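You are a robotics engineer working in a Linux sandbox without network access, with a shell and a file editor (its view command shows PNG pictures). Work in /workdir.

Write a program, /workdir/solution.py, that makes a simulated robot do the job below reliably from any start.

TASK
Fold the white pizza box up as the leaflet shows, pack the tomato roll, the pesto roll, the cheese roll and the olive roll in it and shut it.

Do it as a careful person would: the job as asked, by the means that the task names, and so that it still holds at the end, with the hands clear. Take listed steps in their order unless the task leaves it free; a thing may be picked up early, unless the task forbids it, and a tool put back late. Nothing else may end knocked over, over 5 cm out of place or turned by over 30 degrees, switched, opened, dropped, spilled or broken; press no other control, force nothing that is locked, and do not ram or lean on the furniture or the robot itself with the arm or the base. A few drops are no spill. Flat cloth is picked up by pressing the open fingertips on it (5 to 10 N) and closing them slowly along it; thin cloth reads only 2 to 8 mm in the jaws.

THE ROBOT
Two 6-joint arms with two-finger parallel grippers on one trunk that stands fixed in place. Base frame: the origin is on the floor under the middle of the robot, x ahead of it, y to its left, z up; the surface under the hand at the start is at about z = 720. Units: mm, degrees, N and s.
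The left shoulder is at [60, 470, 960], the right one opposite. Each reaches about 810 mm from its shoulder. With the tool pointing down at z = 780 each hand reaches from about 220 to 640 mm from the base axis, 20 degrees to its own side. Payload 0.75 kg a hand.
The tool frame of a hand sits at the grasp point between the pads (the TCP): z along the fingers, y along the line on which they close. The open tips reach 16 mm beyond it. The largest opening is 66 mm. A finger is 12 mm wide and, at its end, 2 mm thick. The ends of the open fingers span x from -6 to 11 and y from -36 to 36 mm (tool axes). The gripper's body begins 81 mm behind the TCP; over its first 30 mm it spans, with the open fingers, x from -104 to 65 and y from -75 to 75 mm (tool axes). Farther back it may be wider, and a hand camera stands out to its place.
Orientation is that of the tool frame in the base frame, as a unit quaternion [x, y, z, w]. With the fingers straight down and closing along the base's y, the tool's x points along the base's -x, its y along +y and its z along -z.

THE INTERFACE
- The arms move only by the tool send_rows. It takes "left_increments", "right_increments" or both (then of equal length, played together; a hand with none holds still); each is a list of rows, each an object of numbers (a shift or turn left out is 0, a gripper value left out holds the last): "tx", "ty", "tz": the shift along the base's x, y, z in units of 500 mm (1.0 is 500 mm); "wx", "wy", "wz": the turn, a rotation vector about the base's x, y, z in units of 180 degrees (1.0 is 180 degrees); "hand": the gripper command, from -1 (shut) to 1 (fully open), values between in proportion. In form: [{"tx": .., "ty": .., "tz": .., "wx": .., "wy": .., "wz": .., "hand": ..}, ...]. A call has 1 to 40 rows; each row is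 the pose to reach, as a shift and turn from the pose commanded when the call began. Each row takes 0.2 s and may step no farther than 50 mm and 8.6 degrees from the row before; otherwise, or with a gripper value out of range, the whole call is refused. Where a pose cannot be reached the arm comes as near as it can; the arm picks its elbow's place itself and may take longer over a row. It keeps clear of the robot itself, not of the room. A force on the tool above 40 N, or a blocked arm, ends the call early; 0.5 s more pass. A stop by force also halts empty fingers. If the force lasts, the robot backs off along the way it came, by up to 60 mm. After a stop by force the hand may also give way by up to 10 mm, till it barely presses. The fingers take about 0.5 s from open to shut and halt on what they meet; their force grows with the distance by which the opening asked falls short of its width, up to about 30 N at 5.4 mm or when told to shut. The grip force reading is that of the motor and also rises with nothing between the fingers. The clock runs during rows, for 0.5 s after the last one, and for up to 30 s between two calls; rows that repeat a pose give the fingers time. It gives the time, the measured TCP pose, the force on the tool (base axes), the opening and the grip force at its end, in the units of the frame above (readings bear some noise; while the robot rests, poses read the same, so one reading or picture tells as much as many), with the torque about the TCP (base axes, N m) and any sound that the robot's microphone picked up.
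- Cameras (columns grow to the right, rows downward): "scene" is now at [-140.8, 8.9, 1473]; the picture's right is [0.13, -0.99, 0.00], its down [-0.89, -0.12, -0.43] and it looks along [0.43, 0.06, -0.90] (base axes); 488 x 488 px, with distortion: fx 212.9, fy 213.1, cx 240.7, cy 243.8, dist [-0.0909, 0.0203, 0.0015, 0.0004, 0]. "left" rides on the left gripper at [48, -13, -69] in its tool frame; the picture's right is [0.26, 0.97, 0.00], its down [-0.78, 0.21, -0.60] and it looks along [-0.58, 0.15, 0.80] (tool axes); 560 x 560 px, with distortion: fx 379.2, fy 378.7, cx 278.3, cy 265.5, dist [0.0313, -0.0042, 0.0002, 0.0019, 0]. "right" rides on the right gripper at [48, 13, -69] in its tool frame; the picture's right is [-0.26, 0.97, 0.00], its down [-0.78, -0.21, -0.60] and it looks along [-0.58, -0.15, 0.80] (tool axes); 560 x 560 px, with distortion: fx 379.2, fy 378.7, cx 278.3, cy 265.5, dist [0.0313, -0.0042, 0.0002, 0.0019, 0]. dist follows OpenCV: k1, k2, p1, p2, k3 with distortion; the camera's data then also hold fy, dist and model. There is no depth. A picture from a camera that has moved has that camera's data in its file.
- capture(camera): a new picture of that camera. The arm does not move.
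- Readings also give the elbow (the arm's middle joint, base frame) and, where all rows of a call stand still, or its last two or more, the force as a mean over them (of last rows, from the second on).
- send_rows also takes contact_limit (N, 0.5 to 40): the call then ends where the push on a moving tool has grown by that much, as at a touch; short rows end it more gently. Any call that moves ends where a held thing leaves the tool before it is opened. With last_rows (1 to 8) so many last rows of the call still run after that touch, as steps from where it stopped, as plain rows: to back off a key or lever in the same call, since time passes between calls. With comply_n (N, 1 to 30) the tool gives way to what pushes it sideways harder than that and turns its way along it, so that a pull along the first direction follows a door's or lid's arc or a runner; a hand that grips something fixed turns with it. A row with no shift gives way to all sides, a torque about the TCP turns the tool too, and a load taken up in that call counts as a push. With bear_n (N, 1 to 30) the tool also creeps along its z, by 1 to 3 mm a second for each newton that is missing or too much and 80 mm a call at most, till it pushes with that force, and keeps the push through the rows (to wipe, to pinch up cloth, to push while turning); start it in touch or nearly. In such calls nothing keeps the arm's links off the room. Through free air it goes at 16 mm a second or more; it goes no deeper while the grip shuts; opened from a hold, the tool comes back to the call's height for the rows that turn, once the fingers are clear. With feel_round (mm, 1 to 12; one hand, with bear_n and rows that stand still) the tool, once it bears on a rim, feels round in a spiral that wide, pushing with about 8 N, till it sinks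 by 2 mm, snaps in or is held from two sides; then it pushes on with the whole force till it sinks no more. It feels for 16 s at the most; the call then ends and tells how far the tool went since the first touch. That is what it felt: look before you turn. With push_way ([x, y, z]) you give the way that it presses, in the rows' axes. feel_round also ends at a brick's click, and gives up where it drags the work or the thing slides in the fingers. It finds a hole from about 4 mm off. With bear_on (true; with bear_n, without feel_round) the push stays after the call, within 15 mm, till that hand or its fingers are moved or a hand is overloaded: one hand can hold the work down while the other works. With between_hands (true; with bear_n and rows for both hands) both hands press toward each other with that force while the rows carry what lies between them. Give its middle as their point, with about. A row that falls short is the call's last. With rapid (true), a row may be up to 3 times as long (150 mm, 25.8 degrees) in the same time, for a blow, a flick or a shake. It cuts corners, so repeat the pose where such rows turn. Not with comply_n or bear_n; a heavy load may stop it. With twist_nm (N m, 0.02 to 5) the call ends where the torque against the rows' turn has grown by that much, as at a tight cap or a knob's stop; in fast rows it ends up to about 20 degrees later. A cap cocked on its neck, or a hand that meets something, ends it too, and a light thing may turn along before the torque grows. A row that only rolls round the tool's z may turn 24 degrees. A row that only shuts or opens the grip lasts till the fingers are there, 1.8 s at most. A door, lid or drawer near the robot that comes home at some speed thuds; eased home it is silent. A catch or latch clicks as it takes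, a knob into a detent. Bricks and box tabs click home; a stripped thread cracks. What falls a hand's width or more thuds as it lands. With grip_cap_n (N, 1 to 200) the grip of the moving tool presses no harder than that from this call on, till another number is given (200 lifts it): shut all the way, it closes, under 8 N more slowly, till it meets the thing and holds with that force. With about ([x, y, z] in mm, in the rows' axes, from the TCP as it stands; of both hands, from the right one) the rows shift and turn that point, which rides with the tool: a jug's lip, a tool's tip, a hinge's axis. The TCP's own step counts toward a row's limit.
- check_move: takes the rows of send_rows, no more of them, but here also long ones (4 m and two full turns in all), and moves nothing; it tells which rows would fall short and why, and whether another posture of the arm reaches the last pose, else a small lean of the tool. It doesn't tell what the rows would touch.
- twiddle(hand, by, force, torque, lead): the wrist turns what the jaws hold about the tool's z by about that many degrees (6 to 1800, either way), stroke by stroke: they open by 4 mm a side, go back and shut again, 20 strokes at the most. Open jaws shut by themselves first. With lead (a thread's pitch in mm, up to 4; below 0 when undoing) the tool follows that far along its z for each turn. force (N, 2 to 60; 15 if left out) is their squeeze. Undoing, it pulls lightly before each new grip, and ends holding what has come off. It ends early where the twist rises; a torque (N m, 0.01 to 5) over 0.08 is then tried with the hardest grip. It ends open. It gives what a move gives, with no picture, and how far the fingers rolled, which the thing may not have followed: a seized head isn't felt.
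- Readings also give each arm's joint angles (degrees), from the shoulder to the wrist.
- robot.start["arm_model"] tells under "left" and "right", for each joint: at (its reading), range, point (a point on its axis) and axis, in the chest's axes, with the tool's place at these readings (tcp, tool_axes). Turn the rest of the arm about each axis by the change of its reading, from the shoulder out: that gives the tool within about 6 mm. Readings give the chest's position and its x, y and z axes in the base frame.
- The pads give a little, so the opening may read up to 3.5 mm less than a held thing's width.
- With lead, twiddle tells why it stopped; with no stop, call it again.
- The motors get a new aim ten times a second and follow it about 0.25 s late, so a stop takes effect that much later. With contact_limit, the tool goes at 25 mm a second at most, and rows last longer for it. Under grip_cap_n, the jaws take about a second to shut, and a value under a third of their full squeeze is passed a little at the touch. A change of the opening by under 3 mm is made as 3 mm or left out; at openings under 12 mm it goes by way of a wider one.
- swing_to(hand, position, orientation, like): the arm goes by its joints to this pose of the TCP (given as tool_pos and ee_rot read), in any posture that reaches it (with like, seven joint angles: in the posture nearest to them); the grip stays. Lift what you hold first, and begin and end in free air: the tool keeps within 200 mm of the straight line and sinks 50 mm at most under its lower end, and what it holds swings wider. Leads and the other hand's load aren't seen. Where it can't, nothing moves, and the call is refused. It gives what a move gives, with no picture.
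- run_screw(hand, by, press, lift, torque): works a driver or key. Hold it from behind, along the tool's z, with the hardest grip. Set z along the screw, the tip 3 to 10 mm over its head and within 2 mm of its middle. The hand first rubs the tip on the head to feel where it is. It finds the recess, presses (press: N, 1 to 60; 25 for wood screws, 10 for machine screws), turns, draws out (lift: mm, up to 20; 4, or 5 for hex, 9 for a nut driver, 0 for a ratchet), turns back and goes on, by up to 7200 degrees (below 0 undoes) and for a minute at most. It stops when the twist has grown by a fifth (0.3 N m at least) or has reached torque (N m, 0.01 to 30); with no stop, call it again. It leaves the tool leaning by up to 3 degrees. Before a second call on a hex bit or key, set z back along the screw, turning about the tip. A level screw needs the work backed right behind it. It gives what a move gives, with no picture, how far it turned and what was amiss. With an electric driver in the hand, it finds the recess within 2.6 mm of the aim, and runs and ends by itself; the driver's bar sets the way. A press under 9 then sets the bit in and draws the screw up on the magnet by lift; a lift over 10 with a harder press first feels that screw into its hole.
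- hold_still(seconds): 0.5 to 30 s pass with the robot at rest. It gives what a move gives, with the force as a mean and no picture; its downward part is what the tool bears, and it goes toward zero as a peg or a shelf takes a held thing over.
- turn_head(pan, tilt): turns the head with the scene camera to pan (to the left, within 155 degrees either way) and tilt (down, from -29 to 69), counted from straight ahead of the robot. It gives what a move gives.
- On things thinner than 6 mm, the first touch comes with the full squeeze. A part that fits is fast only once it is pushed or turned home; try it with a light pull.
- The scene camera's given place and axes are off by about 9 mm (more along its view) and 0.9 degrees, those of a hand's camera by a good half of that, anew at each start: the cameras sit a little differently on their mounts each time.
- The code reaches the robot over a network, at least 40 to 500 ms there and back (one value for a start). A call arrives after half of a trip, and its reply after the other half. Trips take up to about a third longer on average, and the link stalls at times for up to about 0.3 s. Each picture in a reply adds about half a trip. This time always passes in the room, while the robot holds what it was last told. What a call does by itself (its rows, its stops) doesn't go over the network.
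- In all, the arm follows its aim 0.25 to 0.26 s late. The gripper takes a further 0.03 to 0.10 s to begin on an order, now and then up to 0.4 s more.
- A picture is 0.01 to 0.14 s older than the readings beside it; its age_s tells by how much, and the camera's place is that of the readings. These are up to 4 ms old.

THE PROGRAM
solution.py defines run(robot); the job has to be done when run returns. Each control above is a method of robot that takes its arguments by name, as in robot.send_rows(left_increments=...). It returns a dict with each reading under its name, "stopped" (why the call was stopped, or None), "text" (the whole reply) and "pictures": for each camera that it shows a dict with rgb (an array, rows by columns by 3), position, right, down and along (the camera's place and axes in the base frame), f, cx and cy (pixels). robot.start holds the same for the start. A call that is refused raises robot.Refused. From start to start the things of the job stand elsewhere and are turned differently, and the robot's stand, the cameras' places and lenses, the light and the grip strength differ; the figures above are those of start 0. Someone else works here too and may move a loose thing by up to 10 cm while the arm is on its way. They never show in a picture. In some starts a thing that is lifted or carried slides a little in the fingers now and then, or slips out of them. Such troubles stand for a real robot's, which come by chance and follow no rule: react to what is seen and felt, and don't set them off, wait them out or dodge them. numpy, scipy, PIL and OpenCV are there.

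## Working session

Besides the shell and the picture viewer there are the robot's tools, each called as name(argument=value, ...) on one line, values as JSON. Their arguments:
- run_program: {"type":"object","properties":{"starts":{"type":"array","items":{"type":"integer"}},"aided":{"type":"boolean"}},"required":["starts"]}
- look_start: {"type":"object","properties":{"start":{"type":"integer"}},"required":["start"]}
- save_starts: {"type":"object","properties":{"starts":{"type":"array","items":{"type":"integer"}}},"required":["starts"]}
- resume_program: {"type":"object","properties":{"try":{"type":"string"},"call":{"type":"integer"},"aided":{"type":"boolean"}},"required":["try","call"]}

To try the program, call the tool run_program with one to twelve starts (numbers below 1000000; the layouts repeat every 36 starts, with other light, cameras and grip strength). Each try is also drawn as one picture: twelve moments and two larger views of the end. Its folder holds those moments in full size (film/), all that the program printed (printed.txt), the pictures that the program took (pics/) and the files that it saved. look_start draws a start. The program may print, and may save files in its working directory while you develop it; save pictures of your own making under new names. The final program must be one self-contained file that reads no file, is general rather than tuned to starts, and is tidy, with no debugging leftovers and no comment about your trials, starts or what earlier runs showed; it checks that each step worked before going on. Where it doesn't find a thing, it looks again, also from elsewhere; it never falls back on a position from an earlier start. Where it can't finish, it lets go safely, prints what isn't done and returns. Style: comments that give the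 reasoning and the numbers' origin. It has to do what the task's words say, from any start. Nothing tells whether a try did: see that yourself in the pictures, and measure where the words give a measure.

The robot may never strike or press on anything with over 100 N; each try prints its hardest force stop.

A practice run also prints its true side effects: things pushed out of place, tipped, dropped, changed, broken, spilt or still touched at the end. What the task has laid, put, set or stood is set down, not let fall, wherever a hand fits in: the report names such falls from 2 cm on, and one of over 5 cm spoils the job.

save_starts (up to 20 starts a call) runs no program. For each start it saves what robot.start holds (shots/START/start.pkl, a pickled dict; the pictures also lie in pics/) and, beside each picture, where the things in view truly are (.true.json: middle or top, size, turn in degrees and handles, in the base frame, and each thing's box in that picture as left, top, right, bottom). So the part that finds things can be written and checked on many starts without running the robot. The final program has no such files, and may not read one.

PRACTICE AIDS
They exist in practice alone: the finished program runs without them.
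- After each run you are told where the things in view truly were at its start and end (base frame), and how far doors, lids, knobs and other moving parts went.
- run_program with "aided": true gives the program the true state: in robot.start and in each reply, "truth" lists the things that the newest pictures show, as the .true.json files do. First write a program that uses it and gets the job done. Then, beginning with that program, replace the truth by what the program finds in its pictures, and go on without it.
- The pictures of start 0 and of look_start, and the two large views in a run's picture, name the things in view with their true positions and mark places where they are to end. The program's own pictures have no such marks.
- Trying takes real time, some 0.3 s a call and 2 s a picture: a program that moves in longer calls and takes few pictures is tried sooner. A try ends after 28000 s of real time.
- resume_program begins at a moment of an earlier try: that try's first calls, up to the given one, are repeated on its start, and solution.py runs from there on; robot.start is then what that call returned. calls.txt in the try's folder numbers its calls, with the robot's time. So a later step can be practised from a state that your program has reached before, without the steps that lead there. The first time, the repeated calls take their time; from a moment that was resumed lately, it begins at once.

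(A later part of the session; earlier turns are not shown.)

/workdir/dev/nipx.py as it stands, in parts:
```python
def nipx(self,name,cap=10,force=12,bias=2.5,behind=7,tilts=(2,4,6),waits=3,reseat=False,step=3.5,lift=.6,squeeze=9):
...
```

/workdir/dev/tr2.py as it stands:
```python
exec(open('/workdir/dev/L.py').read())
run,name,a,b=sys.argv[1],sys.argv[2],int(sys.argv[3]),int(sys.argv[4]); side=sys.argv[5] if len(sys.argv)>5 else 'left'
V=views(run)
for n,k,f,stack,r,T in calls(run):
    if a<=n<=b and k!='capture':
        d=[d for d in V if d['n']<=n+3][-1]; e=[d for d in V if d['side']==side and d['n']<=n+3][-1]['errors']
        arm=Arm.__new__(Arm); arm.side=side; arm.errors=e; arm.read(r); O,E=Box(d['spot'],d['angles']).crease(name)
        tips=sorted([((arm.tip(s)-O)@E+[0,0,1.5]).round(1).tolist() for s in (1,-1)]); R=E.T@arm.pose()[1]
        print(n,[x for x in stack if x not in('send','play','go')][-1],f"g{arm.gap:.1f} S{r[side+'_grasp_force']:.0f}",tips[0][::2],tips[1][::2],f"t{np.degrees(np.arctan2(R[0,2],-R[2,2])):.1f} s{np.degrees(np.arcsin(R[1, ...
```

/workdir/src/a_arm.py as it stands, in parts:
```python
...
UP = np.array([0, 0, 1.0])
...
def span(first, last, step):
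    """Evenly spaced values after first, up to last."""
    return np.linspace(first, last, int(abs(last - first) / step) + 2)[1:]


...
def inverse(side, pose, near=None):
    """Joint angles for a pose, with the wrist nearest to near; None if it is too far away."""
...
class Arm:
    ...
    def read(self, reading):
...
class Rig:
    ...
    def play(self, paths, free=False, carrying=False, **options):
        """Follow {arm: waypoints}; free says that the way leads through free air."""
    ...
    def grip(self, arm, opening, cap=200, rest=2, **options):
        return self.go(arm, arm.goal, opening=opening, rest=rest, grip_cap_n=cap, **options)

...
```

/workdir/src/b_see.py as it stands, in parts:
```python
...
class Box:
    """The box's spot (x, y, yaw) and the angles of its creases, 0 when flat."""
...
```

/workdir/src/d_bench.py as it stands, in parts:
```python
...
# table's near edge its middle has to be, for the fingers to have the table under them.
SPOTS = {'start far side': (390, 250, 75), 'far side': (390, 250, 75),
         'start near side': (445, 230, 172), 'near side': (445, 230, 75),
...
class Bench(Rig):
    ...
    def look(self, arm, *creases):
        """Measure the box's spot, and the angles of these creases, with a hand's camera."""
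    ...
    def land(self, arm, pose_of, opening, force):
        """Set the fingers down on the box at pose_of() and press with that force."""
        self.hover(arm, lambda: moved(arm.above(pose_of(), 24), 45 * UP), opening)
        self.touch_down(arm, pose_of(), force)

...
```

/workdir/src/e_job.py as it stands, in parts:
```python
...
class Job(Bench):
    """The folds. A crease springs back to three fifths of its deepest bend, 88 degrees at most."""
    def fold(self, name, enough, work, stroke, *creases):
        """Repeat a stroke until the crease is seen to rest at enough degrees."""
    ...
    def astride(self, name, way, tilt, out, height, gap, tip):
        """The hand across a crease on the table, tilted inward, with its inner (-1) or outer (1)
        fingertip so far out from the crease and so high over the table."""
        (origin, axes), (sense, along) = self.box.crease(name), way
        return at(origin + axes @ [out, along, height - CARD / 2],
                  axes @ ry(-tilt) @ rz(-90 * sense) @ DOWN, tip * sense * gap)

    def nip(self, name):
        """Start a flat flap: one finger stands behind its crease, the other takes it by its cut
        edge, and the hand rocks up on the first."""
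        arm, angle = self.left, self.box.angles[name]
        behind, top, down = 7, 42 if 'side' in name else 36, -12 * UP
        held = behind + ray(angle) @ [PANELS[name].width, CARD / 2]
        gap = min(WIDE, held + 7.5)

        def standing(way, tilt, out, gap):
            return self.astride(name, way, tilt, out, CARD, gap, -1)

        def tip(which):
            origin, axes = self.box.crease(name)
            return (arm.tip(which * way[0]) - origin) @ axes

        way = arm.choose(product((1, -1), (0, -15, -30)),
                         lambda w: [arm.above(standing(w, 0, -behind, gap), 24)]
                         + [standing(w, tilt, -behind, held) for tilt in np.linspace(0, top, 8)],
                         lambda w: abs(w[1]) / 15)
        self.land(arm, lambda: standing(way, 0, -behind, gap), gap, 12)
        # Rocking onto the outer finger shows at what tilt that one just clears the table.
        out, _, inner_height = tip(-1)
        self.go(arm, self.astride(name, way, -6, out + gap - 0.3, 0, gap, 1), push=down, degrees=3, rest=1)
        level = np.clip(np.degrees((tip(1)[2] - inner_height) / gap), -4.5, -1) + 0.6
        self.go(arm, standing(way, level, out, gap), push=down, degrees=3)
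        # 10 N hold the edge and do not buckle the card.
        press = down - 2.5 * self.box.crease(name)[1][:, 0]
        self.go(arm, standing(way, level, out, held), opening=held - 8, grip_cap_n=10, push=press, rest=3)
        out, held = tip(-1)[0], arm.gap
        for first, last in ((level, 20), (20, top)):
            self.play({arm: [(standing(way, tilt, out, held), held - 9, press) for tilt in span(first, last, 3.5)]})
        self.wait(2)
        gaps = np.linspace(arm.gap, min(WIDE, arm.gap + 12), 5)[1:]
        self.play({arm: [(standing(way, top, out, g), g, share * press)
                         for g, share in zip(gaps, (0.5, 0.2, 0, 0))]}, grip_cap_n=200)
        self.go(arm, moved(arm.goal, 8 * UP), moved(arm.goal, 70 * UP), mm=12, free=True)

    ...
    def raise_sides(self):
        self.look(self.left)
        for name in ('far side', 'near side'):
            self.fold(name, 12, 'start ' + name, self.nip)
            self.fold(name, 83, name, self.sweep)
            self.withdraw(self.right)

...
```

resume_program(try="063_start127", call=74, aided=true)

```text
start 127: the program ran to its end; ended at 218 s after 73 calls; force stops 0; side effects: roll board was pushed out of place; picture: runs/065_start127/film.png
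truly, at the start (base frame, mm): white pizza box middle [538.0, 346.0, 721.0], turned 5.0 degrees; tomato roll middle [553.0, -86.0, 742.0], turned -78.0 degrees; white pizza box inside top [538.0, 348.0, 723.0], turned 5.0 degrees; pesto roll middle [535.0, 2.0, 742.0], turned 2.0 degrees; cheese roll middle [459.0, -105.0, 742.0], turned 82.0 degrees; olive roll middle [441.0, -17.0, 742.0], turned 162.0 degrees; white pizza box left side middle [414.0, 336.0, 721.0], turned to 0.0 degrees (shut 90.0, open 0.0); white pizza box left front ear middle [424.0, 216.0, 721.0], turned to -0.0 degrees (shut 90.0, open 0.0); white pizza box front wall middle [548.0, 226.0, 721.0], turned to -0.0 degrees (shut 90.0, open 0.0); white pizza box wall top middle [550.0, 198.0, 721.0], turned to -0.0 degrees (shut 90.0, open 0.0); white pizza box left back ear middle [405.0, 455.0, 721.0], turned to 0.0 degrees (shut 90.0, open 0.0); white pizza box back wall middle [529.0, 465.0, 721.0], turned to -0.0 degrees (shut 90.0, open 0.0); white pizza box inner wall middle [553.0, 169.0, 721.0], turned to -0.0 degrees (shut 90.0, open 0.0); white pizza box right side middle [663.0, 356.0, 721.0], turned to 0.0 degrees (shut 90.0, open 0.0); white pizza box right front ear middle [672.0, 236.0, 721.0], turned to -0.0 degrees (shut 90.0, open 0.0); white pizza box right back ear middle [653.0, 475.0, 721.0], turned to 0.0 degrees (shut 90.0, open 0.0)
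truly, at the end (base frame, mm): white pizza box middle [390.0, 260.0, 722.0], turned 0.0 degrees; tomato roll middle [489.0, -289.0, 742.0], turned -66.0 degrees; white pizza box inside top [390.0, 261.0, 723.0], turned 0.0 degrees; pesto roll middle [451.0, -207.0, 742.0], turned 14.0 degrees; cheese roll middle [401.0, -329.0, 742.0], turned 94.0 degrees; olive roll middle [364.0, -246.0, 742.0], turned 174.0 degrees; white pizza box left side middle [265.0, 258.0, 722.0], turned to 0.0 degrees (shut 90.0, open 0.0); white pizza box left back ear middle [264.0, 378.0, 722.0], turned to 0.0 degrees (shut 90.0, open 0.0); white pizza box back wall middle [389.0, 379.0, 721.0], turned to -0.0 degrees (shut 90.0, open 0.0); white pizza box left front ear middle [266.0, 138.0, 722.0], turned to -0.0 degrees (shut 90.0, open 0.0); white pizza box front wall middle [391.0, 140.0, 722.0], turned to 0.1 degrees (shut 90.0, open 0.0); white pizza box left lid wing middle [273.0, 496.0, 722.0], turned to 0.0 degrees (shut 90.0, open 0.0); white pizza box wall top middle [391.0, 111.0, 722.0], turned to -0.0 degrees (shut 90.0, open 0.0); white pizza box lid middle [388.0, 494.0, 721.0], turned to 0.0 degrees (shut 90.0, open 0.0); white pizza box inner wall middle [391.0, 83.0, 722.0], turned to -0.0 degrees (shut 90.0, open 0.0); white pizza box right side middle [515.0, 261.0, 722.0], turned to 0.0 degrees (shut 90.0, open 0.0)
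truly, parts that move: white pizza box left side turns from 90 (shut) to 0 (open) degrees: 0 at the start, 0 to 0 on the way, 0 at the end; white pizza box left front ear turns from 90 (shut) to 0 (open) degrees: -0 at the start, -0 to -0 on the way, -0 at the end; white pizza box front wall turns from 90 (shut) to 0 (open) degrees: -0 at the start, -0 to 0.2 on the way, 0.1 at the end; white pizza box wall top turns from 90 (shut) to 0 (open) degrees: -0 at the start, -0 to -0 on the way, -0 at the end; white pizza box left back ear turns from 90 (shut) to 0 (open) degrees: 0 at the start, 0 to 0 on the way, 0 at the end; white pizza box back wall turns from 90 (shut) to 0 (open) degrees: -0 at the start, -0 to 0.1 on the way, -0 at the end; white pizza box inner wall turns from 90 (shut) to 0 (open) degrees: -0 at the start, -0 to -0 on the way, -0 at the end; white pizza box right side turns from 90 (shut) to 0 (open) degrees: 0 at the start, 0 to 9 on the way, 0 at the end

cap10 f12 b2.5 D7 table1.0 c[0.4 g57.3 S9 z1.7] t2[4.5 g56.8 S10 z5.3] t4[6.4 g56.7 S11 z7.1] t6[8.7 g56.6 S10 z9.1] [8.8 g56.6 S10 z9.2] [8.8 g56.6 S10 z9.2] [8.8 g56.6 S10 z9.1] rest0.0
cap6 f12 b2.5 D7 table0.9 c[0.1 g57.3 S6 z1.2] t2[4.3 g56.8 S6 z5.0] t4[6.5 g56.8 S5 z7.1] t6[8.8 g56.8 S5 z9.1] [9.0 g56.7 S5 z9.3] [9.0 g56.7 S5 z9.3] [9.0 g56.7 S5 z9.3] rest0.0
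cap16 f18 b2.5 D7 table0.8 c[0.4 g57.4 S15 z1.3] t2[3.8 g55.2 S15 z5.2] t4[5.4 g55.2 S15 z6.7] t6[7.7 g55.0 S14 z8.5] [7.7 g55.0 S14 z8.6] [8.0 g55.0 S14 z8.8] [8.0 g55.0 S15 z8.8] rest0.0
cap10 f12 b2.5 D7 table1.0 c[-0.0 g55.9 S8 z1.4] r[-0.0 g49.8 S2 z1.1] t2[4.5 g47.9 S3 z5.2] t4[6.1 g48.0 S2 z6.7] t6[7.8 g48.0 S2 z8.5] [7.9 g48.0 S2 z8.5] [7.9 g48.0 S3 z8.5] [7.9 g48.0 S3 z8.5] rest0.0
cap6 f12 b2.5 D7 147lookl [-4  2  1];
FAILED 147 Astray() ['<lambda>:1716', 'exp:1718', 'nipx:1693', 'land:985', 'hover:980'] [390.0, 260.0] y0
```

```bash
cd /workdir && cat dev/nipx.py > dev/x3.py; cat >> dev/x3.py <<'E'
def exp(j):
    for kw in (dict(),dict(),dict(cap=6),dict(cap=6),dict(cap=4),dict(cap=6,force=7)): j.nipx('far side',tilts=(8,),waits=0,**kw); j.look(j.left)
    j.nipx('far side',cap=6,step=2,tilts=(8,14,20,26,32,38,42),waits=2)
E
X=x3 dev/mk - 063_start127 74
```

```text
(no output)
```

resume_program(try="063_start127", call=74, aided=true)

```text
start 127: the program ran to its end; ended at 267 s after 99 calls; force stops 0; side effects: roll board was pushed out of place; picture: runs/066_start127/film.png
truly, at the start (base frame, mm): white pizza box middle [538.0, 346.0, 721.0], turned 5.0 degrees; tomato roll middle [553.0, -86.0, 742.0], turned -78.0 degrees; white pizza box inside top [538.0, 348.0, 723.0], turned 5.0 degrees; pesto roll middle [535.0, 2.0, 742.0], turned 2.0 degrees; cheese roll middle [459.0, -105.0, 742.0], turned 82.0 degrees; olive roll middle [441.0, -17.0, 742.0], turned 162.0 degrees; white pizza box left side middle [414.0, 336.0, 721.0], turned to 0.0 degrees (shut 90.0, open 0.0); white pizza box left front ear middle [424.0, 216.0, 721.0], turned to -0.0 degrees (shut 90.0, open 0.0); white pizza box front wall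 middle [548.0, 226.0, 721.0], turned to -0.0 degrees (shut 90.0, open 0.0); white pizza box wall top middle [550.0, 198.0, 721.0], turned to -0.0 degrees (shut 90.0, open 0.0); white pizza box left back ear middle [405.0, 455.0, 721.0], turned to 0.0 degrees (shut 90.0, open 0.0); white pizza box back wall middle [529.0, 465.0, 721.0], turned to -0.0 degrees (shut 90.0, open 0.0); white pizza box inner wall middle [553.0, 169.0, 721.0], turned to -0.0 degrees (shut 90.0, open 0.0); white pizza box right side middle [663.0, 356.0, 721.0], turned to 0.0 degrees (shut 90.0, open 0.0); white pizza box right front ear middle [672.0, 236.0, 721.0], turned to -0.0 degrees (shut 90.0, open 0.0); white pizza box right back ear middle [653.0, 475.0, 721.0], turned to 0.0 degrees (shut 90.0, open 0.0)
truly, at the end (base frame, mm): white pizza box middle [405.0, 252.0, 722.0], turned 1.0 degrees; tomato roll middle [489.0, -289.0, 742.0], turned -66.0 degrees; white pizza box inside top [405.0, 253.0, 723.0], turned 1.0 degrees; pesto roll middle [451.0, -207.0, 742.0], turned 14.0 degrees; cheese roll middle [401.0, -329.0, 742.0], turned 94.0 degrees; olive roll middle [364.0, -246.0, 742.0], turned 174.0 degrees; white pizza box lid middle [402.0, 486.0, 721.0], turned to -0.0 degrees (shut 90.0, open 0.0); white pizza box left lid wing middle [288.0, 488.0, 722.0], turned to 0.0 degrees (shut 90.0, open 0.0); white pizza box back wall middle [404.0, 371.0, 721.0], turned to -0.0 degrees (shut 90.0, open 0.0); white pizza box left back ear middle [279.0, 369.0, 722.0], turned to 0.0 degrees (shut 90.0, open 0.0); white pizza box lid flap middle [401.0, 596.0, 721.0], turned to 0.0 degrees (shut 90.0, open 0.0); white pizza box right lid wing middle [517.0, 491.0, 722.0], turned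 to 0.0 degrees (shut 90.0, open 0.0); white pizza box right back ear middle [528.0, 373.0, 722.0], turned to 0.0 degrees (shut 90.0, open 0.0); serving board middle [426.0, -268.0, 726.0], turned -66.0 degrees; white pizza box left side middle [281.0, 250.0, 722.0], turned to 0.0 degrees (shut 90.0, open 0.0); white pizza box right side middle [530.0, 253.0, 722.0], turned to 0.1 degrees (shut 90.0, open 0.0)
truly, parts that move: white pizza box left side turns from 90 (shut) to 0 (open) degrees: 0 at the start, 0 to 0 on the way, 0 at the end; white pizza box left front ear turns from 90 (shut) to 0 (open) degrees: -0 at the start, -0 to -0 on the way, -0 at the end; white pizza box front wall turns from 90 (shut) to 0 (open) degrees: -0 at the start, -0 to 0.1 on the way, 0 at the end; white pizza box wall top turns from 90 (shut) to 0 (open) degrees: -0 at the start, -0 to -0 on the way, -0 at the end; white pizza box left back ear turns from 90 (shut) to 0 (open) degrees: 0 at the start, 0 to 0 on the way, 0 at the end; white pizza box back wall turns from 90 (shut) to 0 (open) degrees: -0 at the start, -0 to -0 on the way, -0 at the end; white pizza box inner wall turns from 90 (shut) to 0 (open) degrees: -0 at the start, -0 to -0 on the way, -0 at the end; white pizza box right side turns from 90 (shut) to 0 (open) degrees: 0 at the start, 0 to 11.3 on the way, 0.1 at the end

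cap10 f12 b2.5 D7 table1.1 c[0.1 g57.3 S9 z1.6] t8[11.2 g56.7 S10 z11.4] rest0.1 88lookl [-4  3  1];
cap10 f12 b2.5 D7 table0.8 c[0.2 g56.7 S9 z1.3] t8[11.2 g56.1 S10 z11.1] rest0.0 102lookl [-5  2  1];
cap6 f12 b2.5 D7 table1.0 c[0.2 g56.3 S6 z1.7] t8[10.9 g55.9 S5 z10.9] rest0.0 116lookl [-4  2  0];
cap6 f12 b2.5 D7 table0.8 c[-0.0 g56.8 S4 z1.5] t8[11.3 g56.4 S6 z11.7] rest0.0 130lookl [-4  3  0];
cap4 f12 b2.5 D7 table1.0 c[0.1 g56.3 S9 z1.6] t8[10.7 g56.0 S3 z10.9] rest0.1 144lookl [-4  3  1];
cap6 f7 b2.5 D7 table0.9 c[0.2 g57.5 S6 z1.7] t8[11.1 g57.3 S6 z11.3] rest0.0 158lookl [-4  2  0];
cap6 f12 b2.5 D7 table1.0 c[0.1 g56.4 S6 z1.5] t8[10.8 g55.9 S5 z11.0] t14[0.1 g46.9 S0 z14.5] rest0.1
== <lambda> ck171 t263 [405.0, 252.0] y1 
END [405.0, 252.0] y1
```

```bash
cd /workdir && cat dev/nipx.py > dev/x3.py; cat >> dev/x3.py <<'E'
def exp(j):
    for kw in (dict(cap=4),dict(cap=6),dict(cap=10)): j.nipx('far side',tilts=(7,8.5,10,11.5,13,14.5,16,18,20,23,26,30,35,42),waits=0,**kw); j.look(j.left)
E
X=x3 dev/mk - 063_start127 74
```

```text
(no output)
```

resume_program(try="063_start127", call=74, aided=true)

```text
start 127: the program ran to its end; ended at 204 s after 63 calls; force stops 0; side effects: roll board was pushed out of place; picture: runs/067_start127/film.png
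truly, at the start (base frame, mm): white pizza box middle [538.0, 346.0, 721.0], turned 5.0 degrees; tomato roll middle [553.0, -86.0, 742.0], turned -78.0 degrees; white pizza box inside top [538.0, 348.0, 723.0], turned 5.0 degrees; pesto roll middle [535.0, 2.0, 742.0], turned 2.0 degrees; cheese roll middle [459.0, -105.0, 742.0], turned 82.0 degrees; olive roll middle [441.0, -17.0, 742.0], turned 162.0 degrees; white pizza box left side middle [414.0, 336.0, 721.0], turned to 0.0 degrees (shut 90.0, open 0.0); white pizza box left front ear middle [424.0, 216.0, 721.0], turned to -0.0 degrees (shut 90.0, open 0.0); white pizza box front wall middle [548.0, 226.0, 721.0], turned to -0.0 degrees (shut 90.0, open 0.0); white pizza box wall top middle [550.0, 198.0, 721.0], turned to -0.0 degrees (shut 90.0, open 0.0); white pizza box left back ear middle [405.0, 455.0, 721.0], turned to 0.0 degrees (shut 90.0, open 0.0); white pizza box back wall middle [529.0, 465.0, 721.0], turned to -0.0 degrees (shut 90.0, open 0.0); white pizza box inner wall middle [553.0, 169.0, 721.0], turned to -0.0 degrees (shut 90.0, open 0.0); white pizza box right side middle [663.0, 356.0, 721.0], turned to 0.0 degrees (shut 90.0, open 0.0); white pizza box right front ear middle [672.0, 236.0, 721.0], turned to -0.0 degrees (shut 90.0, open 0.0); white pizza box right back ear middle [653.0, 475.0, 721.0], turned to 0.0 degrees (shut 90.0, open 0.0)
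truly, at the end (base frame, mm): white pizza box middle [406.0, 257.0, 721.0], turned 1.0 degrees; tomato roll middle [489.0, -289.0, 742.0], turned -66.0 degrees; white pizza box inside top [406.0, 258.0, 723.0], turned 1.0 degrees; pesto roll middle [451.0, -207.0, 742.0], turned 14.0 degrees; cheese roll middle [401.0, -329.0, 742.0], turned 94.0 degrees; olive roll middle [364.0, -246.0, 742.0], turned 174.0 degrees; white pizza box left lid wing middle [289.0, 493.0, 722.0], turned to 0.0 degrees (shut 90.0, open 0.0); white pizza box lid middle [404.0, 491.0, 722.0], turned to -0.0 degrees (shut 90.0, open 0.0); white pizza box back wall middle [405.0, 376.0, 722.0], turned to 0.0 degrees (shut 90.0, open 0.0); white pizza box left back ear middle [280.0, 374.0, 722.0], turned to 0.0 degrees (shut 90.0, open 0.0); white pizza box lid flap middle [402.0, 601.0, 721.0], turned to 0.0 degrees (shut 90.0, open 0.0); white pizza box right lid wing middle [518.0, 496.0, 722.0], turned to 0.0 degrees (shut 90.0, open 0.0); white pizza box right back ear middle [529.0, 377.0, 726.0], turned to 0.0 degrees (shut 90.0, open 0.0); serving board middle [426.0, -268.0, 726.0], turned -66.0 degrees; white pizza box left side middle [282.0, 255.0, 722.0], turned to 0.0 degrees (shut 90.0, open 0.0); white pizza box right side middle [531.0, 258.0, 726.0], turned to 10.5 degrees (shut 90.0, open 0.0)
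truly, parts that move: white pizza box left side turns from 90 (shut) to 0 (open) degrees: 0 at the start, 0 to 0 on the way, 0 at the end; white pizza box left front ear turns from 90 (shut) to 0 (open) degrees: -0 at the start, -0 to -0 on the way, -0 at the end; white pizza box front wall turns from 90 (shut) to 0 (open) degrees: -0 at the start, -0 to 0.2 on the way, 0.2 at the end; white pizza box wall top turns from 90 (shut) to 0 (open) degrees: -0 at the start, -0 to -0 on the way, -0 at the end; white pizza box left back ear turns from 90 (shut) to 0 (open) degrees: 0 at the start, 0 to 0 on the way, 0 at the end; white pizza box back wall turns from 90 (shut) to 0 (open) degrees: -0 at the start, -0 to -0 on the way, 0 at the end; white pizza box inner wall turns from 90 (shut) to 0 (open) degrees: -0 at the start, -0 to -0 on the way, -0 at the end; white pizza box right side turns from 90 (shut) to 0 (open) degrees: 0 at the start, 0 to 31.4 on the way, 10.5 at the end

cap4 f12 b2.5 D7 table0.9 c[0.3 g57.0 S9 z1.7] t7[9.9 g56.7 S4 z10.4] t8.5[11.2 g56.7 S3 z11.6] t10[12.1 g56.6 S3 z12.7] t11.5[0.0 g48.7 S0 z12.5] rest0.0 91lookl [-4  2  1];
cap6 f12 b2.5 D7 table1.0 c[0.0 g56.6 S6 z1.5] t7[9.7 g56.1 S5 z10.1] t8.5[11.4 g56.0 S5 z11.6] t10[12.9 g55.9 S5 z12.7] t11.5[14.4 g55.9 S5 z14.3] t13[16.0 g55.9 S4 z15.9] t14.5[0.7 g48.3 S0 z15.2] rest0.7 110lookl [-4  3  0];
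cap10 f12 b2.5 D7 table0.9 c[0.8 g56.7 S9 z1.3] t7[10.3 g55.9 S10 z9.7] t8.5[12.2 g55.9 S10 z11.3] t10[13.9 g55.7 S9 z12.8] t11.5[15.5 g55.6 S10 z14.3] t13[17.1 g55.4 S9 z15.6] t14.5[18.7 g55.4 S8 z17.2] t16[20.3 g55.3 S9 z18.7] t18[22.6 g55.2 S9 z20.4] t20[25.1 g55.0 S11 z22.4] t23[28.1 g54.7 S10 z24.9] t26[31.4 g54.5 S10 z27.6] t30[10.5 g45.6 S0 z26.8] rest10.5 135lookl [-4  2  0];
== <lambda> ck135 t200 [406.0, 257.0] y1 FS10
END [406.0, 257.0] y1 FS10
```

```bash
cd /workdir && cat > /tmp/a.py <<'E'
exec(open('/workdir/dev/L.py').read())
j=Job.__new__(Job)
for sp in ((390,250),(420,250),(390,200),(420,200),(390,330),(420,330),(375,150)):
  print(sp,end=': ')
  for yaw in (-33,-20,-10,0,15,34):
    j.box=Box((*sp,yaw)); best=(1e9,)
    for w in product((1,-1),(0,-30,30)):
        q=None;Q=[]
        for t in range(-6,33,2):
            q=inverse('left',j.astride('far side',w,t,-7,3,57,-1),q)
            if q is None: break
            Q.append(q)
        Q=np.array(Q)
        if q is None or Q[:,1].max()>66 or abs(Q[:,3::2]).max()>168: continue
        best=min(best,(abs(np.diff(Q,axis=0)).max().round(1),abs(Q[:,4]).min().round(),w[1]))
    print(yaw,[float(b) for b in best],end='  ')
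  print()
E
python3 /tmp/a.py
```

```text
(390, 250): -33 [3.4, 3.0, 0.0]  -20 [14.4, 11.0, -30.0]  -10 [10.5, 17.0, -30.0]  0 [8.0, 22.0, -30.0]  15 [5.6, 30.0, -30.0]  34 [4.0, 38.0, -30.0]  
(420, 250): -33 [3.8, 7.0, -30.0]  -20 [10.7, 12.0, -30.0]  -10 [9.2, 17.0, -30.0]  0 [7.4, 23.0, -30.0]  15 [5.4, 31.0, -30.0]  34 [3.8, 40.0, -30.0]  
(390, 200): -33 [3.9, 7.0, 30.0]  -20 [9.1, 17.0, -30.0]  -10 [7.6, 22.0, -30.0]  0 [6.2, 27.0, -30.0]  15 [4.6, 35.0, -30.0]  34 [3.3, 44.0, -30.0]  
(420, 200): -33 [1000000000.0]  -20 [8.5, 12.0, 30.0]  -10 [7.8, 20.0, 0.0]  0 [6.0, 27.0, -30.0]  15 [4.4, 37.0, -30.0]  34 [3.2, 46.0, -30.0]  
(390, 330): -33 [24.1, 8.0, 30.0]  -20 [40.1, 1.0, 30.0]  -10 [20.2, 9.0, -30.0]  0 [12.9, 14.0, -30.0]  15 [8.1, 22.0, -30.0]  34 [5.4, 30.0, -30.0]  
(420, 330): -33 [17.5, 10.0, 30.0]  -20 [7.6, 2.0, 0.0]  -10 [17.9, 9.0, -30.0]  0 [12.1, 15.0, -30.0]  15 [7.8, 23.0, -30.0]  34 [5.1, 32.0, -30.0]  
(375, 150): -33 [1000000000.0]  -20 [8.0, 19.0, 0.0]  -10 [6.2, 27.0, -30.0]  0 [5.0, 33.0, -30.0]  15 [3.8, 41.0, -30.0]  34 [2.8, 49.0, -30.0]  
```

```bash
cd /workdir && python3 - <<'E'
def sub(f,a,b,n=1):
    s=open(f).read(); assert s.count(a)>=1,(f,a); open(f,'w').write(s.replace(a,b) if n==0 else s.replace(a,b,n))
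B='src/d_bench.py'; J='src/e_job.py'
sub(B,"(390, 250, 75)","(385, 225, 75)",0)
sub(J,"behind, top, down = 7, 42 if 'side' in name else 36, -12 * UP","behind, top, down = 7, 32, -16 * UP")
sub(J,"product((1, -1), (0, -15, -30))","product((1, -1), (0, -15, -30, 30))")
sub(J,"self.land(arm, lambda: standing(way, 0, -behind, gap), gap, 12)","self.land(arm, lambda: standing(way, 0, -behind, gap), gap, 16)")
sub(J,"# 10 N hold the edge and do not buckle the card.","# Friction alone lifts the edge, by about 3 degrees for each newton of grip.")
sub(J,"opening=held - 8, grip_cap_n=10","opening=held - 9, grip_cap_n=14")
sub(J,'''        for first, last in ((level, 20), (20, top)):
            self.play({arm: [(standing(way, tilt, out, held), held - 9, press) for tilt in span(first, last, 3.5)]})
''','''        for first, last in ((level, 18), (18, top)):
            self.play({arm: [(standing(way, tilt, out, held), held - 9, press) for tilt in span(first, last, 1.8)]})
''')
sub(J,"self.fold(name, 12, 'start ' + name, self.nip)","self.fold(name, 10, 'start ' + name, self.nip)")
E
X=x2 dev/mk; for o in '(-15,10,3)' '(12,-10,-3)'; do seq 0 35 | OFF=$o xargs -P2 -I{} sh -c 'python3 dev/dry2.py {} | grep -E "FAILED|WARN" | sed "s/^/{} /"'; done; dev/mk - 064_start111 37
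```

```text
7  survey   DRY WARN call 14 right {'straight'} [ 92.  46.  45. -22.  73.  62.]
26  surveyDRY WARN few views right 6
4  drag_box   DRY WARN call 51 left {'jump'} [ 38.  35. 115. -90.   2.   5.]
15  drag_box   DRY WARN call 51 left {'jump'} [ 38.  35. 115. -91.   2.   5.]
26  surveyDRY WARN few views right 6
```

resume_program(try="064_start111", call=37, aided=true)

```text
start 111: the program ran to its end; ended at 440 s after 218 calls; force stops 0; side effects: none; picture: runs/068_start111/film.png
truly, at the start (base frame, mm): white pizza box middle [356.0, 199.0, 721.0], turned -27.0 degrees; tomato roll middle [274.0, -241.0, 742.0], turned 101.0 degrees; white pizza box inside top [357.0, 200.0, 723.0], turned -27.0 degrees; pesto roll middle [292.0, -329.0, 742.0], turned -179.0 degrees; cheese roll middle [368.0, -223.0, 742.0], turned -99.0 degrees; olive roll middle [386.0, -311.0, 742.0], turned -19.0 degrees; white pizza box right front ear middle [412.0, 35.0, 721.0], turned to -0.0 degrees (shut 90.0, open 0.0); white pizza box wall top middle [288.0, 67.0, 721.0], turned to -0.0 degrees (shut 90.0, open 0.0); white pizza box inner wall middle [275.0, 42.0, 721.0], turned to -0.0 degrees (shut 90.0, open 0.0); serving board middle [330.0, -276.0, 726.0], turned 101.0 degrees; white pizza box front wall middle [301.0, 93.0, 721.0], turned to -0.0 degrees (shut 90.0, open 0.0); white pizza box right side middle [467.0, 142.0, 721.0], turned to 0.0 degrees (shut 90.0, open 0.0); teal gym shorts middle [659.0, -324.0, 754.0], its own corners (two of the hem, then the upper outer ends) [[613.0, -314.0, 721.0], [622.0, -443.0, 721.0], [726.0, -442.0, 725.0], [752.0, -294.0, 722.0]], the middle of its top edge [679.0, -400.0, 721.0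], 18% lying open; white pizza box left side middle [245.0, 256.0, 721.0], turned to 0.0 degrees (shut 90.0, open 0.0); white pizza box right back ear middle [521.0, 248.0, 721.0], turned to 0.0 degrees (shut 90.0, open 0.0); white pizza box back wall middle [411.0, 305.0, 721.0], turned to -0.0 degrees (shut 90.0, open 0.0)
truly, at the end (base frame, mm): white pizza box middle [455.0, 233.0, 722.0], turned -1.0 degrees; tomato roll middle [274.0, -241.0, 742.0], turned 101.0 degrees; white pizza box inside top [455.0, 235.0, 723.0], turned -1.0 degrees; pesto roll middle [292.0, -329.0, 742.0], turned -179.0 degrees; cheese roll middle [368.0, -223.0, 742.0], turned -99.0 degrees; olive roll middle [386.0, -311.0, 742.0], turned -19.0 degrees; white pizza box left side middle [330.0, 236.0, 722.0], turned to 0.0 degrees (shut 90.0, open 0.0); white pizza box left back ear middle [333.0, 355.0, 722.0], turned to 0.2 degrees (shut 90.0, open 0.0); white pizza box left front ear middle [328.0, 116.0, 722.0], turned to 1.1 degrees (shut 90.0, open 0.0); white pizza box left lid wing middle [346.0, 474.0, 722.0], turned to 0.0 degrees (shut 90.0, open 0.0); white pizza box back wall middle [457.0, 353.0, 721.0], turned to -0.0 degrees (shut 90.0, open 0.0); white pizza box front wall middle [452.0, 114.0, 722.0], turned to 0.0 degrees (shut 90.0, open 0.0); serving board middle [330.0, -276.0, 726.0], turned 101.0 degrees; white pizza box lid middle [460.0, 468.0, 721.0], turned to 0.0 degrees (shut 90.0, open 0.0); white pizza box wall top middle [451.0, 85.0, 722.0], turned to 0.6 degrees (shut 90.0, open 0.0); white pizza box inner wall middle [451.0, 56.0, 722.0], turned to 0.3 degrees (shut 90.0, open 0.0)
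truly, parts that move: white pizza box right front ear turns from 90 (shut) to 0 (open) degrees: -0 at the start, -25.3 to -0 on the way, -11.7 at the end; white pizza box wall top turns from 90 (shut) to 0 (open) degrees: -0 at the start, -0 to 0.6 on the way, 0.6 at the end; white pizza box inner wall turns from 90 (shut) to 0 (open) degrees: -0 at the start, -0 to 0.3 on the way, 0.3 at the end; white pizza box front wall turns from 90 (shut) to 0 (open) degrees: -0 at the start, -1.1 to 0.2 on the way, 0 at the end; white pizza box right side turns from 90 (shut) to 0 (open) degrees: 0 at the start, 0 to 130.2 on the way, 76.9 at the end; white pizza box left side turns from 90 (shut) to 0 (open) degrees: 0 at the start, 0 to 0.2 on the way, 0 at the end; white pizza box right back ear turns from 90 (shut) to 0 (open) degrees: 0 at the start, 0 to 0 on the way, 0 at the end; white pizza box back wall turns from 90 (shut) to 0 (open) degrees: -0 at the start, -0.2 to 0.2 on the way, -0 at the end
 39lookl [-10  -5   0]; drag_box 50lookl [-10  -5   0]; drag_box 61lookl [-9 -6  0]; nip 77lookl [-10  -5   0] FS-0/0; drag_box 88lookl [-9 -5  0]; nip 104lookl [-10  -6   0] FS1/1; drag_box 115lookl [-9 -5  0]; nip 131lookl [-10  -6   0] FS9/9; nip 147lookl [-9 -6  0] FS16/21; drag_box 158lookl [-12  -5   0]; sweep 176lookl [-8 -3  0] FS112/112; 183lookl [-10  -5   0]; carry_by_side 191lookl [-9 -6  0]; nip 207lookl [-10  -4   0] NS1/0; nip 223lookl [-10  -5   0] NS1/0; nip 239lookl [-9 -5  0] NS1/0; nip 255lookl [-10  -5   0] NS1/0;
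FAILED 255 GiveUp('the near side does not stay folded') ['raise_sides:1293', 'fold:1164'] [455.0, 233.0] y-1 WT1 NFE1
```

```bash
cd /workdir; python3 dev/tr2.py 068:111 'far side' 62 75;  python3 dev/tr2.py 068:111 'far side' 132 182; python3 dev/tr2.py 068:111 'near side' 192 221
```

```text
62 travel g66.0 S0 [-2.0, 72.8] [64.0, 72.9] t0.1 s0.1 [-22.   4.   2.] 0.0 [391.0, 228.0]
64 touch_down g66.0 S0 [-6.4, 25.0] [59.6, 24.0] t-0.8 s0.3 [-12.   4.   6.] 0.0 [391.0, 228.0]
65 touch_down g66.0 S0 [-6.1, 10.4] [59.9, 10.5] t0.1 s0.1 [ 4. -0.  5.] 0.0 [391.0, 228.0]
66 touch_down g66.0 S0 [-9.6, 1.6] [56.4, 1.1] t-0.4 s0.2 [ 8. -1.  8.] 0.0 [391.0, 228.0]
67 touch_down g65.7 S0 [-9.5, 1.3] [56.2, 1.2] t-0.1 s0.2 [19. -3. 20.] 0.0 [391.0, 228.0]
68 nip g65.7 S0 [-9.8, 5.4] [55.5, -1.4] t-6.0 s0.2 [-18.   3.  17.] 0.0 [391.0, 228.0]
69 nip g65.1 S0 [-10.3, 1.3] [54.8, -1.1] t-2.1 s-0.0 [21. -4. 17.] 0.0 [391.0, 228.0]
70 nip g57.5 S14 [-12.9, 1.4] [44.5, -1.0] t-2.4 s0.1 [17. -2. 16.] 0.1 [387.0, 231.0]
71 nip g46.1 S0 [-15.3, 1.9] [29.0, 14.7] t16.2 s0.3 [18. -3. 19.] 0.0 [381.0, 235.0]
72 nip g46.1 S0 [-14.8, 2.7] [24.7, 26.5] t31.1 s0.9 [ 2. -3. 18.] 0.0 [381.0, 235.0]
73 wait g46.1 S0 [-14.8, 2.7] [24.7, 26.5] t31.1 s0.8 [ 2. -3. 17.] 0.0 [381.0, 235.0]
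74 nip g58.4 S0 [-11.5, 3.6] [37.9, 34.9] t32.3 s0.3 [-12.   1.   9.] 0.0 [382.0, 234.0]
75 nip g58.5 S0 [-10.8, 73.8] [38.6, 105.0] t32.3 s0.2 [ -2.   1. -10.] 0.0 [381.0, 234.0]
132 travel g66.0 S0 [-1.8, 71.3] [64.2, 71.3] t0.0 s0.1 [-20.   2.   3.] 9.2 [389.0, 236.0]
134 touch_down g66.0 S0 [-2.7, 26.2] [63.3, 26.3] t0.1 s0.0 [1. 0. 5.] 9.2 [389.0, 236.0]
135 touch_down g66.0 S0 [-5.6, 10.0] [60.4, 10.1] t0.1 s0.0 [ 5. -0.  5.] 9.2 [389.0, 236.0]
136 touch_down g66.0 S0 [-8.7, 1.7] [57.3, 1.4] t-0.3 s0.1 [11. -1.  9.] 9.2 [389.0, 236.0]
137 touch_down g65.8 S0 [-8.7, 1.4] [57.1, 1.2] t-0.2 s0.2 [-0.  1. 22.] 9.2 [389.0, 236.0]
138 nip g65.9 S0 [-9.3, 4.9] [56.2, -1.6] t-5.7 s-0.0 [-15.   3.  17.] 9.2 [389.0, 236.0]
139 nip g65.3 S0 [-9.4, 1.4] [55.8, -1.2] t-2.3 s0.0 [21. -2. 19.] 9.2 [389.0, 236.0]
140 nip g57.2 S14 [-11.4, 1.2] [45.7, -1.5] t-2.7 s0.2 [24. -3. 18.] 9.2 [386.0, 238.0]
141 nip g51.7 S6 [-14.0, 1.8] [35.6, 16.6] t16.6 s0.2 [23. -3. 17.] 30.6 [380.0, 242.0]
142 nip g51.0 S4 [-13.4, 2.6] [30.3, 28.9] t31.0 s0.7 [ 2. -3. 18.] 45.9 [380.0, 242.0]
143 wait g50.8 S3 [-13.2, 2.7] [30.2, 29.0] t31.1 s0.7 [ 1. -2. 17.] 46.0 [380.0, 242.0]
144 nip g62.9 S0 [-9.8, 4.1] [43.5, 37.4] t32.0 s0.1 [-6.  2.  7.] 21.3 [381.0, 241.0]
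145 nip g62.9 S0 [-8.9, 73.3] [44.4, 106.7] t32.1 s0.0 [ -1.   0. -10.] 21.3 [381.0, 241.0]
146 travel g65.9 S0 [-137.8, 192.4] [-129.7, 192.2] t-4.7 s0.4 [-1. -0. -8.] 21.3 [381.0, 241.0]
148 travel g65.9 S0 [-130.1, 192.4] [-122.5, 192.2] t-4.7 s0.4 [ 1. -1. -9.] 21.3 [381.0, 241.0]
149 travel g65.9 S0 [-88.9, 71.5] [-88.8, 71.3] t-0.0 s-0.1 [ 4. -0.  6.] 21.3 [381.0, 241.0]
151 touch_down g65.9 S0 [-87.3, 26.9] [-86.8, 26.6] t0.0 s0.2 [ 2. -0.  6.] 21.3 [381.0, 241.0]
152 touch_down g65.9 S0 [-95.2, 9.7] [-94.6, 9.7] t-0.0 s-0.1 [ 3. -1.  6.] 21.3 [381.0, 241.0]
153 touch_down g65.9 S0 [-98.9, 2.1] [-98.2, 2.2] t-0.2 s-0.1 [ 4. -1.  6.] 21.3 [381.0, 241.0]
154 touch_down g65.8 S0 [-98.8, 1.8] [-98.2, 1.9] t-0.1 s-0.0 [ 9. -1. 15.] 21.3 [381.0, 241.0]
155 drag g66.0 S0 [-98.4, 2.1] [-97.8, 2.1] t0.5 s-0.0 [-16.   2.  12.] 21.3 [391.0, 233.0]
156 rise g65.9 S0 [-99.0, 72.9] [-98.4, 72.6] t0.1 s-0.3 [-2. -1. -9.] 21.3 [392.0, 233.0]
157 travel g65.9 S0 [-233.3, 193.2] [-224.0, 192.9] t-4.9 s0.5 [13. -3. -2.] 21.3 [392.0, 233.0]
159 travel g65.9 S0 [-233.4, 193.3] [-224.2, 193.0] t-4.9 s0.5 [12. -2. -2.] 21.3 [392.0, 233.0]
161 touch_down g65.9 S0 [-233.4, 193.3] [-224.2, 193.0] t-4.9 s0.5 [13. -2. -2.] 21.3 [392.0, 233.0]
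162 touch_down g65.9 S0 [-233.4, 193.3] [-224.2, 193.0] t-4.9 s0.5 [13. -3. -2.] 21.3 [392.0, 233.0]
163 touch_down g65.9 S0 [-237.3, 193.3] [-227.0, 193.0] t-4.9 s0.6 [13. -4. -2.] 21.3 [392.0, 233.0]
164 touch_down g65.9 S0 [-237.3, 193.3] [-227.0, 193.0] t-4.9 s0.6 [13. -3. -2.] 21.3 [392.0, 233.0]
165 travel g55.9 S0 [2.0, 84.3] [57.6, 78.6] t-5.8 s0.1 [-24.   1.   1.] 21.3 [392.0, 233.0]
167 sweep g55.9 S0 [0.3, 10.0] [55.9, 4.4] t-5.7 s0.3 [ 4. -0.  4.] 21.3 [392.0, 233.0]
168 sweep g55.9 S0 [-11.1, 8.2] [44.3, 1.5] t-6.9 s0.3 [25. -2. -8.] 21.3 [392.0, 233.0]
169 sweep g40.6 S1 [-76.0, 27.7] [-35.8, 21.9] t-8.2 s0.2 [ 8.  1. 11.] 126.8 [372.0, 238.0]
170 wait g40.3 S1 [-76.4, 26.4] [-36.5, 20.6] t-8.3 s0.2 [ 8.  0. 11.] 130.2 [372.0, 238.0]
171 sweep g40.0 S0 [-51.5, 43.2] [-11.8, 38.6] t-6.5 s0.1 [-18.   1.   3.] 125.2 [372.0, 238.0]
172 sweep g40.0 S0 [-25.3, 108.4] [14.5, 104.3] t-5.9 s0.1 [-1.  1. -8.] 114.2 [372.0, 238.0]
173 travel g66.0 S0 [-136.0, 193.6] [-129.0, 193.6] t-4.7 s0.5 [17. -2.  1.] 112.9 [372.0, 238.0]
175 travel g66.0 S0 [-118.0, 192.4] [-57.7, 192.5] t-2.0 s4.7 [-14.  -2.  -0.] 111.9 [372.0, 238.0]
177 rise g66.0 S0 [-118.0, 192.4] [-57.7, 192.5] t-2.0 s4.7 [-14.  -2.  -0.] 77.1 [372.0, 237.0]
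178 travel g66.0 S0 [-89.2, 192.4] [-26.3, 192.5] t-1.5 s4.8 [-14.  -1.  -0.] 77.1 [372.0, 237.0]
179 travel g66.0 S0 [-89.2, 192.4] [-26.4, 192.5] t-1.5 s4.8 [-14.  -1.  -0.] 77.1 [372.0, 237.0]
180 travel g43.9 S0 [-20.7, 99.7] [23.1, 96.6] t-4.0 s-0.0 [-16.   3.   2.] 77.1 [372.0, 237.0]
182 travel g66.0 S0 [-242.7, 192.7] [-225.5, 192.5] t-4.7 s1.1 [13. -3.  0.] 77.1 [372.0, 237.0]
192 travel g65.9 S0 [-17.0, 71.6] [48.9, 71.6] t-0.0 s-0.0 [-3.  2.  6.] 0.2 [454.0, 237.0]
194 touch_down g65.9 S0 [-15.5, 26.3] [50.4, 26.2] t-0.0 s0.1 [-3.  2.  5.] 0.2 [454.0, 237.0]
195 touch_down g65.9 S0 [-8.8, 9.8] [57.1, 9.7] t-0.1 s0.2 [-4.  2.  6.] 0.2 [454.0, 237.0]
196 touch_down g65.7 S0 [-5.6, 1.9] [60.1, 2.0] t0.1 s-0.1 [-3.  1.  9.] 0.2 [454.0, 237.0]
197 touch_down g65.8 S0 [-5.6, 1.7] [60.2, 1.8] t0.1 s-0.1 [-1.  2. 21.] 0.2 [454.0, 237.0]
198 nip g65.0 S0 [-4.3, 5.4] [60.4, -1.0] t-5.6 s-0.0 [-11.   9.  21.] 0.2 [454.0, 237.0]
199 nip g66.0 S0 [-4.5, 1.9] [61.5, -0.1] t-1.7 s-0.0 [ 6. -4. 14.] 0.2 [454.0, 237.0]
200 nip g53.6 S11 [-1.9, 1.7] [51.7, 0.2] t-1.6 s-0.1 [10. -4. 19.] 0.2 [452.0, 237.0]
201 nip g43.6 S0 [-0.9, 2.0] [40.8, 14.7] t16.9 s0.3 [12. -5. 19.] 0.0 [452.0, 237.0]
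202 nip g42.4 S0 [-1.2, 2.2] [35.5, 23.5] t30.2 s0.1 [15. -7. 22.] 0.0 [452.0, 237.0]
203 wait g42.4 S0 [-1.2, 2.3] [35.4, 23.7] t30.4 s0.1 [15. -7. 21.] 0.0 [452.0, 237.0]
204 nip g54.0 S0 [-1.8, 3.3] [44.0, 31.9] t32.0 s-0.1 [-15.   8.  -9.] 0.0 [453.0, 236.0]
205 nip g54.0 S0 [-1.3, 73.2] [44.4, 102.0] t32.3 s-0.1 [ 1. -1. -9.] 0.0 [453.0, 236.0]
206 travel g66.0 S0 [104.1, 193.5] [145.4, 193.6] t3.7 s-2.9 [-10.   9.  -0.] 0.0 [453.0, 236.0]
208 travel g66.0 S0 [-16.8, 71.6] [49.2, 71.5] t-0.1 s-0.2 [ 9. -7.  4.] 0.0 [453.0, 236.0]
210 touch_down g66.0 S0 [-16.4, 26.2] [49.6, 26.2] t0.0 s0.0 [-2.  2.  6.] 0.0 [453.0, 236.0]
211 touch_down g66.0 S0 [-10.4, 10.0] [55.6, 9.9] t-0.1 s0.0 [-4.  2.  5.] 0.0 [453.0, 236.0]
212 touch_down g65.7 S0 [-6.0, 2.0] [59.7, 2.1] t0.1 s-0.2 [-4.  2.  9.] 0.0 [453.0, 236.0]
213 touch_down g65.8 S0 [-6.1, 1.7] [59.7, 1.8] t0.0 s-0.1 [-3.  2. 19.] 0.0 [453.0, 236.0]
214 nip g64.7 S0 [-4.4, 5.4] [59.9, -1.1] t-5.7 s-0.3 [-11.   8.  19.] 0.0 [453.0, 236.0]
215 nip g66.0 S0 [-5.3, 1.7] [60.7, -0.1] t-1.6 s-0.2 [ 6. -6. 18.] 0.0 [453.0, 236.0]
216 nip g54.3 S14 [-3.6, 1.9] [50.7, 0.4] t-1.6 s-0.2 [11. -7. 18.] 0.1 [452.0, 236.0]
217 nip g44.5 S0 [-2.6, 2.2] [40.0, 15.0] t16.7 s0.2 [11. -6. 17.] 0.0 [451.0, 236.0]
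218 nip g42.8 S0 [-3.0, 2.4] [34.0, 24.1] t30.4 s0.2 [16. -9. 23.] 0.0 [451.0, 236.0]
219 wait g42.9 S0 [-3.1, 2.4] [33.9, 24.2] t30.5 s0.2 [15. -9. 23.] 0.0 [452.0, 236.0]
220 nip g54.9 S0 [-3.3, 4.0] [43.3, 32.9] t31.8 s-0.0 [-13.   8. -10.] 0.0 [453.0, 236.0]
221 nip g54.9 S0 [-3.3, 72.4] [43.2, 101.5] t32.0 s-0.0 [ 2. -1. -8.] 0.0 [453.0, 236.0]
```

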